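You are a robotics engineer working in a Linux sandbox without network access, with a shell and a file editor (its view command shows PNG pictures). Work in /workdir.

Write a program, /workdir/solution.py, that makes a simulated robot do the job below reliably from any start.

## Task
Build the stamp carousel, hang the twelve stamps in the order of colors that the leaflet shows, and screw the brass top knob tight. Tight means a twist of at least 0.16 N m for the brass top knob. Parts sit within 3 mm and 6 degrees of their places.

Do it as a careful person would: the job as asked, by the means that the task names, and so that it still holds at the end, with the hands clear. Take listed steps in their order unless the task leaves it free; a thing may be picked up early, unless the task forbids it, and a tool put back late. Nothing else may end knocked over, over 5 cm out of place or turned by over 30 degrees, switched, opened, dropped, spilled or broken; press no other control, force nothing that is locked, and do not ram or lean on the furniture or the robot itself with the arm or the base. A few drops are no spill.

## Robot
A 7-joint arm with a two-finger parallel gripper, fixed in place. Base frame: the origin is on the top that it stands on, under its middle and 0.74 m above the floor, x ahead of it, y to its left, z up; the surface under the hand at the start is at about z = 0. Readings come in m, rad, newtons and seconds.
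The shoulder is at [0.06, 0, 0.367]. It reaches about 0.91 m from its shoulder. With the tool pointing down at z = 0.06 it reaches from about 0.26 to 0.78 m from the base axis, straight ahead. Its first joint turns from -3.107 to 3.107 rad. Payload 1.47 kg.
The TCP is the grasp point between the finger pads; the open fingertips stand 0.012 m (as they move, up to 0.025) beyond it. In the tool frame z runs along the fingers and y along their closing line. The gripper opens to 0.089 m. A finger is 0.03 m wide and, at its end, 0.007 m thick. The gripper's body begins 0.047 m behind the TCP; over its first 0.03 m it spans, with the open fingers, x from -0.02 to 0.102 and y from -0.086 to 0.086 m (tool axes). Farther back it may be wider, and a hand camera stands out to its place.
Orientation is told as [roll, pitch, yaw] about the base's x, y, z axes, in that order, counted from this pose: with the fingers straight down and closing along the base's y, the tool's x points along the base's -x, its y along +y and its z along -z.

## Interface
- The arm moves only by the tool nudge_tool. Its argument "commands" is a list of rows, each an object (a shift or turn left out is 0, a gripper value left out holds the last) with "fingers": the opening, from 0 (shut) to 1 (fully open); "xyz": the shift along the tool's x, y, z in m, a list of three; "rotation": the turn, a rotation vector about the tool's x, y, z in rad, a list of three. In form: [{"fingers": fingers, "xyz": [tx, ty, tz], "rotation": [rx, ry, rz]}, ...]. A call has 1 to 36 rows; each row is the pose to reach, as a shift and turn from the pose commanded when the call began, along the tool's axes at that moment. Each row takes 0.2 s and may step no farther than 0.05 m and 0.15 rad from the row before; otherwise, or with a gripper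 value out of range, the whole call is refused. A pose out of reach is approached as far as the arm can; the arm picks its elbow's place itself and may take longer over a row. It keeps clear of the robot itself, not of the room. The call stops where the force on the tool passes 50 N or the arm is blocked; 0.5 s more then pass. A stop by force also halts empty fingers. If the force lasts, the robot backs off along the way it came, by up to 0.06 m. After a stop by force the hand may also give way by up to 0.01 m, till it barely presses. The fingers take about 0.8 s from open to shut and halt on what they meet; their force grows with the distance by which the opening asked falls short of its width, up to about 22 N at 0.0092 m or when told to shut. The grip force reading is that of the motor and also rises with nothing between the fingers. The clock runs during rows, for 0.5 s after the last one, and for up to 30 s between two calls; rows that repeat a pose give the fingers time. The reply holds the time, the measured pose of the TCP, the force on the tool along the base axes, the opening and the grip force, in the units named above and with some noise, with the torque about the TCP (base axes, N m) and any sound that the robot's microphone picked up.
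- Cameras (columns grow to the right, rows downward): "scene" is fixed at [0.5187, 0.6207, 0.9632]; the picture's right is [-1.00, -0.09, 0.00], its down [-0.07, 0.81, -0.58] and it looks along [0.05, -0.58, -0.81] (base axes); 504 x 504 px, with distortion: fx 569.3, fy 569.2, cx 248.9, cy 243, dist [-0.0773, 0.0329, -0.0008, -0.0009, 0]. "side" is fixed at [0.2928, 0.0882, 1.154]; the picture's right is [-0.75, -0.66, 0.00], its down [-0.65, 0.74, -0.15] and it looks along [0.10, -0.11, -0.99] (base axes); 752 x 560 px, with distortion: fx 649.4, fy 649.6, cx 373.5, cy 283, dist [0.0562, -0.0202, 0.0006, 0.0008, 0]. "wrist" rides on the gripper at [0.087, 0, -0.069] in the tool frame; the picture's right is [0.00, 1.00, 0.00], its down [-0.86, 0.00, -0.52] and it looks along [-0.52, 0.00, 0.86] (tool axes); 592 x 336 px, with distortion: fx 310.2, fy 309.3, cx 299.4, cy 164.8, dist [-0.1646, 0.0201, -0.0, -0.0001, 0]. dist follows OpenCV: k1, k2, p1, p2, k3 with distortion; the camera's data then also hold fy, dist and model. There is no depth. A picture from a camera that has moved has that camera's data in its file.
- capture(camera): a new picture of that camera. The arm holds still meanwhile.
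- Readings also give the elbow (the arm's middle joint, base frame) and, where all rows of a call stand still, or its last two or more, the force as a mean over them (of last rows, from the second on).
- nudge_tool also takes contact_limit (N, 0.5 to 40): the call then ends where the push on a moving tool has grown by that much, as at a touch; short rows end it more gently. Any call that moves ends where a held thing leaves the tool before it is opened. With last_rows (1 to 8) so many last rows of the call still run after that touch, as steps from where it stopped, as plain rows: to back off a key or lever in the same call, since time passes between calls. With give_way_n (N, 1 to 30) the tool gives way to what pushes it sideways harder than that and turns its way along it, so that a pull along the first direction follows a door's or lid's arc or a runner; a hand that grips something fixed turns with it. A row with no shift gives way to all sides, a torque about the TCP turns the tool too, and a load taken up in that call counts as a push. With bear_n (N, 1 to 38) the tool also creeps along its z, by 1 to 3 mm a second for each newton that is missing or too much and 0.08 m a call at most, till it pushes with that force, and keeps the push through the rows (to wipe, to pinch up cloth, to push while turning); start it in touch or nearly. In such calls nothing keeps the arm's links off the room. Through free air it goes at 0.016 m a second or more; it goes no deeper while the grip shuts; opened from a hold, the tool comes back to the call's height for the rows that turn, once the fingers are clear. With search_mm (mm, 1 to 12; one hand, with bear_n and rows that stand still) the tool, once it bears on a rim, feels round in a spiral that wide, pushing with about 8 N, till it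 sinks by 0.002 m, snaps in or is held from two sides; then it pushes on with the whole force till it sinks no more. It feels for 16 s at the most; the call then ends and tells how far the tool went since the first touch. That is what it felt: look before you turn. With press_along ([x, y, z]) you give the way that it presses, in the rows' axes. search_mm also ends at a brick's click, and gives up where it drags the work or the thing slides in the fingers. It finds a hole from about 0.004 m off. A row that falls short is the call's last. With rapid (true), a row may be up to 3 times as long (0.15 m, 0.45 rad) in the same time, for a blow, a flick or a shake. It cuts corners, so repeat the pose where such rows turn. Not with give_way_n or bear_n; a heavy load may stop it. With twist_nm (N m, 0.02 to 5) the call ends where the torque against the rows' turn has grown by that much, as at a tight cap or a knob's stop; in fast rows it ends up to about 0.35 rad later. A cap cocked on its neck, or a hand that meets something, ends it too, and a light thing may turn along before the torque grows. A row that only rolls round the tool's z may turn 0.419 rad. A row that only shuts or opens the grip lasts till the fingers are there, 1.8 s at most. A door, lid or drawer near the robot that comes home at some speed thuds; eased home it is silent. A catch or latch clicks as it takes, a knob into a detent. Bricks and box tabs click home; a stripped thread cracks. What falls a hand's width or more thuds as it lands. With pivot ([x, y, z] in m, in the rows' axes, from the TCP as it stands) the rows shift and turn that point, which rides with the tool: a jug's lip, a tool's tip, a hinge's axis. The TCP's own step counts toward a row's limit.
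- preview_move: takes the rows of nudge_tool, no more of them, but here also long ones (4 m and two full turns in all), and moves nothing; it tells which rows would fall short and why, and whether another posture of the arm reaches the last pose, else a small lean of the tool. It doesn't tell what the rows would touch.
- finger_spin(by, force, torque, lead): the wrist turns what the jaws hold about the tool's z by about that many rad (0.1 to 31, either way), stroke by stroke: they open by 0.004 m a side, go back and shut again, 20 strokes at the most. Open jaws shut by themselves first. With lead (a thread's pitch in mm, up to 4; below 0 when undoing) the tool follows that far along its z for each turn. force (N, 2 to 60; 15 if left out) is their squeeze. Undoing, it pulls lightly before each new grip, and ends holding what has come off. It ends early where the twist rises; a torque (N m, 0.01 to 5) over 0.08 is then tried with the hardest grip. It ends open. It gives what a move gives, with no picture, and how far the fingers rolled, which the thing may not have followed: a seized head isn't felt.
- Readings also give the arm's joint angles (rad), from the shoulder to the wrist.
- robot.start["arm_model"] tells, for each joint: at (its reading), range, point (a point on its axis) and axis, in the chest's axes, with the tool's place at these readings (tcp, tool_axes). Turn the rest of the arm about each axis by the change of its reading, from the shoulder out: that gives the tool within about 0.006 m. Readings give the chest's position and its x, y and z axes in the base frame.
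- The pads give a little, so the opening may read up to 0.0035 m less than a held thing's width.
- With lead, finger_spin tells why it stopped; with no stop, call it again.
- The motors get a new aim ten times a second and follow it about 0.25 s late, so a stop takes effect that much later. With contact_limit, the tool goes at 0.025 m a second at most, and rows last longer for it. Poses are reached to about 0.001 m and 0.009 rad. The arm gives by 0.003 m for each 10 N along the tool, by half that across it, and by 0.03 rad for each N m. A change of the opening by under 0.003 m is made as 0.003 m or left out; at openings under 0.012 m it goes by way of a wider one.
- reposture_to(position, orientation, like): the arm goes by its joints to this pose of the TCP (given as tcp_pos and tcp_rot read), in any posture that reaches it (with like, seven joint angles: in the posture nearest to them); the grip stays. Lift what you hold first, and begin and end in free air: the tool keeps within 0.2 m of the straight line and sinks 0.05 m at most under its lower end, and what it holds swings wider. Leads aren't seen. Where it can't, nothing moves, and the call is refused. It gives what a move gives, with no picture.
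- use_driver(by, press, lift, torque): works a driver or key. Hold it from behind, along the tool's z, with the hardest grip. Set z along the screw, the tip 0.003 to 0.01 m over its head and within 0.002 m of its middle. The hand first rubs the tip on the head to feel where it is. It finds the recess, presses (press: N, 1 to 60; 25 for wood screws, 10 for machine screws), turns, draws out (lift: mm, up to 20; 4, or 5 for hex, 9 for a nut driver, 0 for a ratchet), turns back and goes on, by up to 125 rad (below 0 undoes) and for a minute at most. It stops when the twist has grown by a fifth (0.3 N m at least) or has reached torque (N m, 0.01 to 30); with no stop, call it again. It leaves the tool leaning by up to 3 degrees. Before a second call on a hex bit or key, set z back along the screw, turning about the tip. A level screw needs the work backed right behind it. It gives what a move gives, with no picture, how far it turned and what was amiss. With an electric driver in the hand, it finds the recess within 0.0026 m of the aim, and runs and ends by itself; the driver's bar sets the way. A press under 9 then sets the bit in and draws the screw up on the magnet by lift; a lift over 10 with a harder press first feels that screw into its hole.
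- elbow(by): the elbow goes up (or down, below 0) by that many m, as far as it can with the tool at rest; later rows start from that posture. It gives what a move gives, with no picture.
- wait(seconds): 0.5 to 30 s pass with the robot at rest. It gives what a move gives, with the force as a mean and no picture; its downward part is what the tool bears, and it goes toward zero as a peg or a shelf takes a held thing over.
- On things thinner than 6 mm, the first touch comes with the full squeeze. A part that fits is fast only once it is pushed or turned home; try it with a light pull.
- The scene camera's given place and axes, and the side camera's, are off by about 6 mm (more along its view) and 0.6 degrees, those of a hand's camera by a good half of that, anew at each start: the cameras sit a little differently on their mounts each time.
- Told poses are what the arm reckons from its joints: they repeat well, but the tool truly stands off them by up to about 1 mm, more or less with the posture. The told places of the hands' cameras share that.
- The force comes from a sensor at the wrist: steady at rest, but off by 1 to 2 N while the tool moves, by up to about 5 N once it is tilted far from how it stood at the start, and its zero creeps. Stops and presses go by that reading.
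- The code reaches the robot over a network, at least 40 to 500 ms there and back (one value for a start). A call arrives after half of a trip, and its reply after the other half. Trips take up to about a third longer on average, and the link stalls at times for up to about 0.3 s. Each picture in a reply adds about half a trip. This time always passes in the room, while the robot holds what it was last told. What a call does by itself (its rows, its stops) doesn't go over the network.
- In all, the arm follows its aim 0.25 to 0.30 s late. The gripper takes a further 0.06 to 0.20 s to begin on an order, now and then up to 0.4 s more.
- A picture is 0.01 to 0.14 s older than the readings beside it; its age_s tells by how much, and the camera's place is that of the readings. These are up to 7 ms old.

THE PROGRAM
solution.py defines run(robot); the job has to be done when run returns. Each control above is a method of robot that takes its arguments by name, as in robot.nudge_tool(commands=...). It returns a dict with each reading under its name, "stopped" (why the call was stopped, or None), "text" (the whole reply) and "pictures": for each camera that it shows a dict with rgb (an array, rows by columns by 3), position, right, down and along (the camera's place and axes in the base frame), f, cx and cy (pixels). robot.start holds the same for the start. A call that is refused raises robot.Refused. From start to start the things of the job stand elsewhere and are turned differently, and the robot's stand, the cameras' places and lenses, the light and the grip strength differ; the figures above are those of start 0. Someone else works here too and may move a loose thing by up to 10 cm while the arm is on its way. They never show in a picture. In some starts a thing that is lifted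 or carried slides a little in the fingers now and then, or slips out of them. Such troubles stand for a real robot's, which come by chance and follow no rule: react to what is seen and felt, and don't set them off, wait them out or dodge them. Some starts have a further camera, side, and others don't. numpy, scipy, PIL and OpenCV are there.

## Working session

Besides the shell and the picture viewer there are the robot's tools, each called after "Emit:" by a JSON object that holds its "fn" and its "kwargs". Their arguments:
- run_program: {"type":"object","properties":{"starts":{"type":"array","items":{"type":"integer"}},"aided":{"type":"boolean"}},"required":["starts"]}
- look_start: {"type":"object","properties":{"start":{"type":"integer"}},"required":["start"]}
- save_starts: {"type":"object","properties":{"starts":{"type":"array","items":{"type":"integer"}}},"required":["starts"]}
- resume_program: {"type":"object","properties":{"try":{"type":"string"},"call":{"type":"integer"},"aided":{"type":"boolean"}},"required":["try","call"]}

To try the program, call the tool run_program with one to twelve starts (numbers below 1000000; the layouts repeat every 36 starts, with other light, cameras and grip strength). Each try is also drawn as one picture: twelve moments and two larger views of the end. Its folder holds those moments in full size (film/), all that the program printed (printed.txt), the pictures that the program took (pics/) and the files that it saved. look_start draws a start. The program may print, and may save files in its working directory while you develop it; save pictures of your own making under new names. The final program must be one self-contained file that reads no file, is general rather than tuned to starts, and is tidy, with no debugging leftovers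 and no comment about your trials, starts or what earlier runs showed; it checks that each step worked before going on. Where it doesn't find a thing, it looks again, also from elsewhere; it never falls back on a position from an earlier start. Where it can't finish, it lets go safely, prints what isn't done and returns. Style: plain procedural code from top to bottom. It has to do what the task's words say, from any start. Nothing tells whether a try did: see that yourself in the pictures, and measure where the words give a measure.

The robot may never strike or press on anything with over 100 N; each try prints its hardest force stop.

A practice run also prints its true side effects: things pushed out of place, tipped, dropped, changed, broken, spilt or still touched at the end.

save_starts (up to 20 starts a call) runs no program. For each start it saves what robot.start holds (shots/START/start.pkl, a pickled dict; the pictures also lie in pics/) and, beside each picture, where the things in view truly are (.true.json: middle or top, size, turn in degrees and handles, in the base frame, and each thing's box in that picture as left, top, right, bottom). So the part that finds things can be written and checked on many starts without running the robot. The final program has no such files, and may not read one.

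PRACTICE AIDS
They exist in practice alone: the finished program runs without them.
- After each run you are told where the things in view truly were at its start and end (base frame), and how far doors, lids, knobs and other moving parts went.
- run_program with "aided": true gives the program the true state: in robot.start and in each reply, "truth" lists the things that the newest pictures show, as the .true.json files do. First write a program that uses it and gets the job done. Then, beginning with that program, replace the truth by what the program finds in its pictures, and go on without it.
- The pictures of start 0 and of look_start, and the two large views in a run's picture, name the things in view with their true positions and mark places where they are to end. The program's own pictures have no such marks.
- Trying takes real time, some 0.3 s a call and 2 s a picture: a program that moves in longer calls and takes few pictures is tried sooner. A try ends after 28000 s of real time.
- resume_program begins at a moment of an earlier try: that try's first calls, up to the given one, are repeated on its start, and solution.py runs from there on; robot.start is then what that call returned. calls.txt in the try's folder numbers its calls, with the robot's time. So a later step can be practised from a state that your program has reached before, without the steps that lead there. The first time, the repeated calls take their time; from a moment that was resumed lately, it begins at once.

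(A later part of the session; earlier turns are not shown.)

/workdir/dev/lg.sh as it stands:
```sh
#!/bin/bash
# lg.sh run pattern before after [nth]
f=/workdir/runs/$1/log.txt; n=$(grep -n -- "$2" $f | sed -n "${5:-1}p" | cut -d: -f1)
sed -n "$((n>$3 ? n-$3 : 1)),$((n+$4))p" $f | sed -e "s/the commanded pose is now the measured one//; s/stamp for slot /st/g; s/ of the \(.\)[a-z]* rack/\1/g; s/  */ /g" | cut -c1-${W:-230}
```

```bash
cd /workdir && W=230 bash dev/lg.sh 021_start13 "DROP knob" 0 24 1 | grep -v "nudge\|picture"; echo; W=230 bash dev/lg.sh 021_start17 "DROP long" 0 24 1 | grep -v "nudge\|picture"; echo; grep -n "> part_in_the_way" -B4 -A3 runs/021_start3/log.txt | cut -c1-250 | head -30; echo; W=200 bash dev/lg.sh 021_start5 "didn't go down" 44 0 1 | grep -v picture | tail -42 | head -26
```

```text
PRINT DROP knob [0.742 0.384 0.086]
PRINT Trying again: the knob slipped out of the fingers.
> screw_on knob@[0.7422 0.3842 0.0862]
>> thread knob@[0.7422 0.3842 0.0862]
>>> fetch knob@[0.7422 0.3842 0.0862]
>>>> pick knob@[0.7422 0.3842 0.0862]
>>>>> hunt knob@[0.7422 0.3842 0.0862]
<<<<< hunt 1 stray seen: knob@[0.7383 0.3891 0.0175] 0.8432 knob@[0.7409 0.3879 0.0139] 0.8925 [ 0.688 -0.7257 -0.001 ]
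>>>>> plan_grasp knob@[0.7409 0.3879 0.0139]
<<<< pick False
>>>> part_in_the_way knob@[0.7409 0.3879 0.0139]
PRINT Trying again: there is no room to take the knob.
> screw_on knob@[0.7409 0.3879 0.0139]

PRINT DROP long sleeve [0.437 0.062 0.15 ]
PRINT Trying again: the long sleeve slipped out of the fingers.
> is_on_its_seat long sleeve@[0.4375 0.0622 0.1497]
< is_on_its_seat False
> thread long sleeve@[0.4375 0.0622 0.1497]
>> fetch long sleeve@[0.4375 0.0622 0.1497]
>>> pick long sleeve@[0.4375 0.0622 0.1497]
>>>> hunt long sleeve@[0.4375 0.0622 0.1497]
<<<< hunt 1 stray seen: long sleeve@[0.449 0.0766 0.0141] 0.9144 long sleeve@[0.4822 0.1137 0.01 ] 0.8748 [-0.6424 -0.7664 -0.001 ]
>>>> plan_grasp long sleeve@[0.4822 0.1137 0.01 ]
<<< pick False
>>> part_in_the_way long sleeve@[0.4822 0.1137 0.01 ]
PRINT Trying again: there is no room to take the long sleeve.

478-   [259] picture v073 wrist 
479-<<<< hunt  1 stray seen: long sleeve@[ 0.553  -0.1423  0.014 ] 0.6355 2 stray seen: long sleeve@[0.7593 0.0445 0.014 ] 0.4716 3 stray seen: long sleeve@[0.7212 0.1051 0.014 ] 0.6012 long sleeve@[0.723  0.0967 0.01  ] 0.5512 [-0.6491 -0.7607  0.00
480->>>> plan_grasp long sleeve@[0.723  0.0967 0.01  ]
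481-<<< pick False
482:>>> part_in_the_way long sleeve@[0.723  0.0967 0.01  ]
483->>>> plan_grasp dish@[0.6864 0.1195 0.004 ]
484-<<<< plan_grasp {'cost': 6.21, 'yaw': -0.711, 'lean': 0.0, 'opening': 0.034, 'room': 0.018}
485-<<< part_in_the_way dish@[0.6864 0.1195 0.004 ]
--
1005-   [730] picture v298 wrist 
1006-<<<< hunt  9 stray seen: long sleeve@[ 0.4557 -0.194   0.0137] 0.7535 long sleeve@[ 0.4394 -0.2084  0.0385] 0.5523 [-0.7115 -0.7025 -0.0155]
1007->>>> plan_grasp long sleeve@[ 0.4394 -0.2084  0.0385]
1008-<<< pick False
1009:>>> part_in_the_way long sleeve@[ 0.4394 -0.2084  0.0385]
1010->>>> plan_grasp stamp for slot 1 of the small rack@[ 0.3985 -0.1985  0.004 ]
1011-<<<< plan_grasp {'cost': 0.889, 'yaw': -0.83, 'lean': 0.45, 'opening': 0.04, 'room': 0.015}
1012-<<< part_in_the_way stamp for slot 1 of the small rack@[ 0.3985 -0.1985  0.004 ]

 [438] nudge8 t968 [0.3903, 0.1358, 0.242] [0.0, -0.56, -1.35] F [0.0, -0.1, -1.0] w 0.0172 q [0.5, -0.1, 0.2, 2.4, -0.5, 1.1, -0.8]
>> has_stayed
<< has_stayed stand seen: 0.3461 [ 0.0003 -0.0025 0. ]
>> measure_rod
 [440] nudge7 t971 [0.4048, 0.0391, 0.3071] [0.0, -0.06, -1.04] F [-0.2, 0.2, -1.0] w 0.0172 q [0.4, -0.4, -0.2, 2.5, -0.2, 1.0, -1.8]
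 [442] nudge12 t974 [0.4323, 0.0331, 0.3073] [-0.0, -0.06, -2.44] F [-0.2, 0.3, -1.0] w 0.0172 q [0.2, -0.3, -0.1, 2.4, -0.1, 1.1, -0.6]
<< measure_rod rod seen: 0.4798 0.3535 [ 0.0007 -0.0013 0. ] [0.4159 0.0179 0. ]
 [444] nudge11 t978 [0.4174, 0.0117, 0.2887] [0.0, 0.47, -1.35] F [-0.1, 0.4, -1.0] w 0.0172 q [0.3, -0.2, -0.5, 2.4, 0.4, 1.2, -2.2]
 [445] nudge2 t979 [0.418, 0.0111, 0.2845] [0.0, 0.48, -1.35] F [-3.4, -0.5, 12.7] w 0.0172 q [0.3, -0.2, -0.5, 2.4, 0.4, 1.2, -2.2]
 [446] nudge1 t980 [0.4193, 0.0116, 0.2841] [0.0, 0.48, -1.34] F [-4.8, 1.0, 24.3] w 0.0176 q [0.3, -0.2, -0.5, 2.4, 0.4, 1.2, -2.2]
 [447] nudge1 t981 [0.4197, 0.0116, 0.2837] [0.01, 0.48, -1.35] F [-3.2, 1.7, 33.9] w 0.0176 q [0.3, -0.2, -0.5, 2.4, 0.4, 1.1, -2.2]
>> lower_to_seat 0.1880
 [448] nudge15 t982 [0.4203, 0.012, 0.2828] [0.01, 0.48, -1.34] F [0.1, 0.0, -0.3] w 0.0172 q [0.3, -0.2, -0.5, 2.4, 0.4, 1.1, -2.2] stopped in row 3: touch
 [449] nudge25 t988 [0.4218, 0.0094, 0.2642] [0.02, 0.48, -1.35] F [-0.1, -3.5, 5.8] w 0.0172 q [0.3, -0.2, -0.5, 2.4, 0.4, 1.1, -2.2]
 [450] wait0 t989 [0.4218, 0.0094, 0.2641] [0.02, 0.48, -1.35] F [-0.1, -3.6, 5.7] w 0.0172 q [0.3, -0.2, -0.5, 2.4, 0.4, 1.1, -2.2]
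 [451] nudge1 t990 [0.4221, 0.0091, 0.2639] [0.01, 0.48, -1.35] F [-0.5, -1.5, 3.7] w 0.0172 q [0.3, -0.2, -0.5, 2.4, 0.4, 1.1, -2.2]
 [452] nudge11 t991 [0.422, 0.0092, 0.2634] [0.01, 0.48, -1.35] F [0.5, -0.6, 0.7] w 0.0172 q [0.3, -0.2, -0.5, 2.4, 0.4, 1.1, -2.2] stopped in row 3: touch
 [453] nudge25 t996 [0.4223, 0.0087, 0.2629] [0.02, 0.48, -1.35] F [0.0, -2.7, 3.7] w 0.0172 q [0.3, -0.2, -0.5, 2.4, 0.4, 1.1, -2.2]
 [454] wait0 t998 [0.4223, 0.0088, 0.2629] [0.02, 0.48, -1.35] F [0.2, -2.7, 3.7] w 0.0172 q [0.3, -0.2, -0.5, 2.4, 0.4, 1.1, -2.2]
 [455] nudge1 t999 [0.4224, 0.0086, 0.2628] [0.01, 0.48, -1.35] F [-0.7, -1.5, 3.8] w 0.0172 q [0.3, -0.1, -0.5, 2.4, 0.4, 1.1, -2.2]
 [456] nudge11 t1000 [0.4226, 0.0082, 0.2623] [0.02, 0.48, -1.34] F [0.2, -1.7, 0.7] w 0.0172 q [0.3, -0.2, -0.5, 2.4, 0.4, 1.1, -2.2] stopped in row 3: touch
 [457] nudge1 t1017 [0.4207, 0.007, 0.258] [0.02, 0.48, -1.34] F [0.4, -5.8, 7.9] w 0.0172 q [0.3, -0.1, -0.5, 2.4, 0.4, 1.1, -2.2] the tool went since the first touch: [-0.0019, -0.0013, -0.0044]
 [458] wait0 t1018 [0.4207, 0.007, 0.2579] [0.02, 0.48, -1.34] F [0.7, -5.6, 7.4] w 0.0172 q [0.3, -0.1, -0.5, 2.4, 0.4, 1.1, -2.2]
 [459] nudge1 t1019 [0.4212, 0.0062, 0.2577] [0.01, 0.48, -1.34] F [-0.8, -6.3, 6.3] w 0.0172 q [0.3, -0.1, -0.5, 2.4, 0.4, 1.1, -2.2]
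 [460] nudge10 t1020 [0.4213, 0.0042, 0.2582] [0.01, 0.48, -1.34] F [-0.9, -1.9, 2.8] w 0.0172 q [0.3, -0.1, -0.5, 2.4, 0.4, 1.1, -2.3] stopped in row 3: touch
 [461] nudge25 t1026 [0.4223, 0.0037, 0.2576] [0.02, 0.48, -1.34] F [-0.3, -3.3, 6.8] w 0.0172 q [0.3, -0.1, -0.5, 2.4, 0.4, 1.1, -2.3]
```

```bash
cd /workdir && wc -l src/*.py && cat mk.sh && cat src/a_head.py src/i_run.py
```

```text
    5 src/a_head.py
  110 src/b_shapes.py
  380 src/c_vision.py
  160 src/d_finding.py
  148 src/e_motion.py
  186 src/f_room.py
  255 src/g_looking.py
  574 src/h_handling.py
   64 src/i_run.py
 1882 total
#!/bin/bash
# usage: mk.sh [final | experiment.py]
cd /workdir
if [ "$1" = final ]; then cat src/*.py | grep -v " seen'\] = " > solution.py; else cat src/*.py $1 dev/dbg.py > solution.py; fi
python -m py_compile solution.py && wc -l solution.py
import cv2
import numpy as np
from scipy.optimize import linear_sum_assignment
from scipy.spatial.transform import Rotation



# ---------------------------------------------------------------- the job

def persist(step, robot, *arguments):
    """Carries out a step, starting it anew when something goes wrong on the way."""
    for attempt in range(6):
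        try:
            return step(robot, *arguments)
        except (RuntimeError, robot.Refused) as trouble:
            if attempt == 5:
                raise
            print(f'Trying again: {trouble}.')
            if holding() is None and state['reply']['gripper_width'] < 0.02:
                set_fingers(robot, 0.034)
                line(robot, state['p'] - 0.04 * state['R'][:, 2], step=0.01)


def get_ready(robot):
    survey(robot)
    read_leaflet(robot)


def add(robot, kind, seat):
    """Puts the next part of a kind on the rod."""
    thing = max((t for t in things_at('table', 'lost') if t['kind'] == kind), key=lambda t: radius_of(t['p']))
    thing['seat'] = seat
    persist(screw_on if kind == 'knob' else mount, robot, thing)


def let_down_here(robot):
    line(robot, state['p'] - held_height() * UP, step=0.005, contact_limit=3)
    release(robot, 'lost')


def let_go(robot):
    """Leaves the hand empty and clear of the work."""
    for way in (put_down, let_down_here):
        try:
            if holding() is not None:
                way(robot)
        except Exception as trouble:
            print(f'While letting go: {trouble}.')
    line(robot, [*state['p'][:2], HIGHEST_HAND], contact_limit=10)


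def run(robot):
    start_up(robot)
    try:
        persist(get_ready, robot)
        add(robot, 'long sleeve', 0.022)
        add(robot, 'large rack', 0.072)
        fill_rack(robot, part('large rack'))
        add(robot, 'long sleeve', 0.092)
        add(robot, 'small rack', 0.142)
        fill_rack(robot, part('small rack'))
        add(robot, 'short sleeve', 0.162)
        add(robot, 'dish', 0.188)
        add(robot, 'knob', 0.2235)
        print('Done.')
    except Exception as trouble:
        missing = sorted({thing['kind'] for thing in things_at('table', 'lost', 'hand')})
        print(f"Not done: {trouble}. The knob isn't tight; not in place: {', '.join(missing) or 'nothing else known'}.")
        let_go(robot)
```

```bash
cd /workdir && cat src/g_looking.py
```

```text
# ---------------------------------------------------------------- looking round

def screened(target, eye):
    """How far what is on the rod reaches into the line of sight to a place on the table."""
    crossings = [(thing, target + (eye - target) * (thing['p'][2] - target[2]) / (eye[2] - target[2]))
                 for thing in things_at('stand')]
    return sum(max(RADII[thing['kind']] + 0.05 - np.linalg.norm(crossing - thing['p']), 0)
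               for thing, crossing in crossings if target[2] < 0.06)


def look_at(robot, target, yaw, slant=0.5, distance=0.31, earlier=()):
    """A picture of a place, about towards the yaw and apart from earlier views; None if there is no room for one."""
    held = holding()
    # A held rack hides the middle of the picture, so the place is then seen past its side.
    sides = (-0.85, 0.85) if held is not None and held['kind'] in RACKS else (0,)
    plans = [{'cost': abs(change) + 8 * farther + abs(flatter), 'opening': FULL_OPENING,
              'poses': [aimed(target + side * (distance + farther) * heading(yaw + change + np.pi / 2),
                              yaw + change, slant + flatter, distance + farther)]}
             for change in np.arange(-12, 12) * np.pi / 12 for farther in (0, 0.05, 0.12)
             for flatter in (0, 0.25, 0.5) for side in sides]
    for plan in plans:
        p, R = plan['poses'][0]
        eye = p + R @ state['told']['p']
        nearness = sum(max(0.11 - np.linalg.norm(eye - camera_of(view)[0]), 0) for view in earlier)
        plan['cost'] += 0.5 * np.linalg.norm(p - state['p']) + 30 * nearness + 40 * screened(target, eye)
    plan = best_plan([plan for plan in plans if cramp(*plan['poses'][0]) == 0], obstacles(), held)
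    if plan is None or not try_travel(robot, *plan['poses'][0], FULL_OPENING if held is None else None):
        return None
    return look(robot)


def look_twice(robot, target, rolls=(-1.1, -2.5), **options):
    """Pictures of a place from two sides."""
    views = []
    for roll in sorted(rolls, key=lambda roll: abs(roll - here_in_arm()[3])):
        view = look_at(robot, target, azimuth(target) + roll, earlier=views, **options)
        views += [] if view is None else [view]
    return views


def arrange():
    """Puts what is on the carousel where the stand and the racks' turns say that it is."""
    for thing in things_at('stand'):
        thing['p'] = state['stand']['p'] * (1, 1, 0) + thing['seat'] * UP
    for stamp in things_at('rack'):
        stamp.update(p=hanging_place(stamp['rack'], slot_angle(stamp)), R=np.eye(3))


def slot_angle(stamp):
    return yaw_of(stamp['rack']) + stamp['slot'] * pitch_of(stamp['rack']['kind'])


def hanging_place(rack, angle):
    return rack['p'] + RACKS[rack['kind']][3] * heading(angle) + (DISC - HEAD_UNDERSIDE) * UP


def carried():
    return [in_world(held) for held in things_at('hand')]


def carousel():
    """The stand with all that is on it, as one body."""
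    return together(state['stand'], things_at('stand', 'rack'))


def find_stand(robot, attempt):
    """Looks for the stand round its last place, farther with each attempt; tells whether it is found."""
    stand = state['stand']
    stand['where'] = 'lost'
    views = look_twice(robot, stand['p'] + 0.08 * UP, (-0.1 - attempt, -1.5 - attempt), distance=0.33)
    turns = np.arange(-3, 3) * np.pi / 24 if things_at('stand') else (0.0,)
    if things_at('rack'):
        turns = np.arange(-np.pi, np.pi, np.pi / 24)
    found = candidates(views, carousel(), 0.08 + 0.04 * attempt, 0.006, 4, turns, others=carried())
    fit(views, found, FLAT_TURNING, carried(), reaches=(6, 4, 3, 2, 1.5))
    best = max(found, key=lambda thing: thing['match'])
    if best['match'] > 0.45:
        for thing in things_at('stand'):
            thing['R'] = best['R'] @ stand['R'].T @ thing['R']
        stand.update(p=best['p'], where='table')
        arrange()
    return stand['where'] == 'table'


def measure_rod(robot, views=None):
    """Takes the stand's place from two near pictures of its rod, and gives them; seeks the stand if it has gone."""
    stand = state['stand']
    for attempt in range(4):
        if (attempt > 0 or stand['where'] == 'lost') and not find_stand(robot, attempt):
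            continue
        if attempt > 0 or views is None:
            views = look_twice(robot, stand['p'] + 0.17 * UP, distance=0.23)
        found = settle(views, carousel(), carried(), 0.008)
        if found['match'] > 0.45:
            stand['p'] = found['p']
            arrange()
            fit(views, [stand], FLAT, things_at('stand', 'rack') + carried(), reaches=(3, 2, 1.5, 1.5))
            state['rod seen'] = found['match'], stand['match'], stand['p'] - found['p'], stand['p']
            arrange()
            return views
    raise RuntimeError("the stand can't be found")


def has_stayed(view):
    """Whether a view shows the stand where it is believed to be."""
    found = settle([view], carousel(), carried(), 0.003)
    state['stand seen'] = found['match'], found['p'] - state['stand']['p']
    return found['match'] > 0.4 and np.linalg.norm(found['p'] - state['stand']['p']) < 0.003


def likely_stands(views, place, span):
    """Places within the arm's working range where the views seem to show the stand, best first."""
    found = candidates(views, make_thing('stand', place), span, 0.008, 8)
    return [stand for stand in found if 0.22 < radius_of(stand['p']) < 0.68] or found


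def look_round(robot):
    """Finds the stand and the leaflet, and gives four pictures, all round, from over the stand."""
    pictures = robot.start['pictures']
    views = [fixed_view(pictures[name]) for name in pictures if name != 'wrist']
    views.append(hand_view(pictures['wrist'], state['told'], state['mount'], state['reply']['gripper_width']))
    line(robot, [*state['p'][:2], HIGHEST_HAND])
    place = likely_stands(views, [0.35, 0, 0], 0.55)[0]['p']
    for attempt in range(4):
        views = []
        for roll in np.radians([-45, -135, -225, -315])[::(-1) ** attempt]:
            travel(robot, place + HIGHEST_HAND * UP, posture(azimuth(place) + roll, 0.17 + 0.05 * attempt),
                   FULL_OPENING)
            views.append(look(robot))
        stand = likely_stands(views[1:], place, 0.4)[0]
        calibrate(views[1:], [stand])
        if is_seen(stand):
            place = stand['p']
            state['leaflet'] = find_leaflet(views, place)
            if state['leaflet'] is not None:
                state['stand'] = dict(stand, where='table')
                return views
        state['mount'].update(state['told'])
    raise RuntimeError("the stand and the leaflet can't be found")


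STOCK = {'large rack': 1, 'small rack': 1, 'dish': 1, 'stamp': 12, 'long sleeve': 2, 'knob': 1, 'short sleeve': 1}


def take_stock(views, kinds):
    """Notes all loose parts of these kinds that the views show."""
    state['things'] = []
    for kind in kinds:
        found = discover(views, kind, state['stand']['p'], 0.55, STOCK[kind], in_sight())
        state['things'] += [dict(thing, name=kind, where='table') for thing in found if is_on_the_table(thing['p'])]


def is_on_the_table(place, overhang=0.15):
    """Whether a place lies between the leaflet and the robot, give or take an overhang, and not in the robot's foot."""
    leaflet = state['leaflet']
    x, y, _ = (place - leaflet['p']) @ leaflet['R']
    front = (ARM_AXIS - leaflet['p']) @ leaflet['R'][:, 1]
    return front - overhang < y < (0 if abs(x) < 0.2 else 0.17) and radius_of(place) > 0.11


def survey(robot):
    """Finds all parts, and where the hand camera truly sits."""
    wide = look_round(robot)
    take_stock(wide, ('large rack', 'small rack', 'dish', 'stamp'))
    groups = [[thing['p'] for thing in state['things'] if (thing['kind'] == 'stamp') == stamps]
              for stamps in (False, True)]
    near = []
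    for group, rolls in zip(groups, ((-5.5, -1.1), (-1.5, -2.8))):
        if group:
            near += look_twice(robot, np.mean(group, 0), rolls)
    rod = measure_rod(robot)
    calibrate(wide + near + rod, [state['stand']] + [thing for thing in state['things'] if thing['kind'] != 'dish'])
    state['mount']['slack'] = 6
    fit(rod, [state['stand']], FLAT)
    fit(wide + near + rod, [state['leaflet']], FLAT_TURNING)
    take_stock(wide + near, STOCK)
    for thing in state['things']:
        if thing['kind'] == 'stamp':
            thing['colour'] = head_colour(near + rod, thing)
    state['things'] = [thing for thing in state['things'] if thing.get('colour', 0) is not None]
    for kind, count in STOCK.items():
        for _ in range(count - sum(thing['kind'] == kind for thing in state['things'])):
            state['things'].append(dict(make_thing(kind, state['stand']['p']), name=kind, where='lost'))
            hunt(robot, state['things'][-1])
    state['homes'] = [dict(thing) for thing in state['things']]


def read_leaflet(robot):
    """Gives each stamp the rack and the slot that the leaflet's drawing from above shows for its colour."""
    leaflet = state['leaflet']
    stamps = [thing for thing in state['things'] if thing['kind'] == 'stamp']
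    heads = np.array([stamp['colour'] for stamp in stamps])
    for aside, distance in ((-0.9, 0.25), (-0.5, 0.3), (-1.2, 0.28)):
        view = look_at(robot, on_sheet(leaflet, *np.array(PLAN_PLACE)),
                       yaw_of(leaflet) + np.pi / 2 + aside, 0.62, distance)
        picture = None if view is None else plan_picture(view, leaflet)
        if picture is not None:
            dots = plan_colours(picture)
            gaps = colour_gaps(dots - dots.mean(0), heads - heads.mean(0))
            places, order = linear_sum_assignment(gaps ** 2)
            if gaps[places, order].max() < 0.45:
                for place, k in zip(places, order):
                    rack = part('large rack' if place < 8 else 'small rack')
                    stamps[k].update(rack=rack, slot=place % 8,
                                     name=f"stamp for slot {place % 8 + 1} of the {rack['name']}")
                return
    raise RuntimeError("the order of the colours can't be read")


def part(kind):
    return next(thing for thing in state['things'] if thing['kind'] == kind)


def recognise(views, found, wanted):
    """The part that a stray is: the wanted one or, by its colour, another stamp that has gone; else None."""
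    if found['kind'] != 'stamp':
        return wanted
    colour = head_colour(views, found, in_sight())
    if colour is None:
        return None
    wanted.setdefault('colour', colour)
    gone = [thing for thing in things_at('lost', 'table') if 'colour' in thing
            and (thing['where'] == 'lost' or not is_seen(settle(views, thing, in_sight())))]
    gaps = colour_gaps([colour], [thing['colour'] for thing in gone])[0]
    state['colour seen'] = gaps.min(), gone[np.argmin(gaps)]['name']
    return gone[np.argmin(gaps)] if gaps.min() < found['match'] - 0.15 else None


def hunt(robot, thing):
    """Looks for a part that isn't where it was, standing or fallen: first there, then farther and farther round."""
    thing['where'] = 'lost'
    last, tried = middle_of(thing) * (1, 1, 0), []
    rings = [(0, 1), (0.2, 6), (0.42, 10), (0.65, 14)]
    for place in [last + radius * heading(2 * np.pi * k / count) for radius, count in rings for k in range(count)]:
        at_hand = radius_of(place) < 0.9 and abs(wrap(azimuth(place) - azimuth(state['stand']['p']))) < 1.5
        if np.any(place != last) and not (at_hand and is_on_the_table(place, 0.05)):
            continue
        guesses = [guess for view in look_twice(robot, place, distance=0.34)
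                   for guess in spot_strays(view, thing['kind'], place, in_sight())]
        for guess in sorted(guesses, key=lambda guess: -guess['match'])[:4]:
            times_tried = sum(gap_across(guess, other) < 0.02 for other in tried)
            if not is_on_the_table(guess['p']) or times_tried >= 1 + (guess['match'] > 0.55):
                continue
            close = look_twice(robot, middle_of(guess), ((-1.1, -2.5), (-0.4, -3.4))[len(tried) % 2], distance=0.24)
            tried.append(guess)
            found = pin_down(close, guess, in_sight()) if len(close) == 2 else None
            state[str(len(tried)) + ' stray seen'] = (guess, guess['match']) + (() if found is None else (found, found['match'], found['R'][:, 2]))
            owner = None if found is None else recognise(close, found, thing)
            if owner is not None:
                owner.update(p=found['p'], R=found['R'], where='table')
            if owner is thing:
                return
    raise RuntimeError(f"the {thing['name']} can't be found")
```

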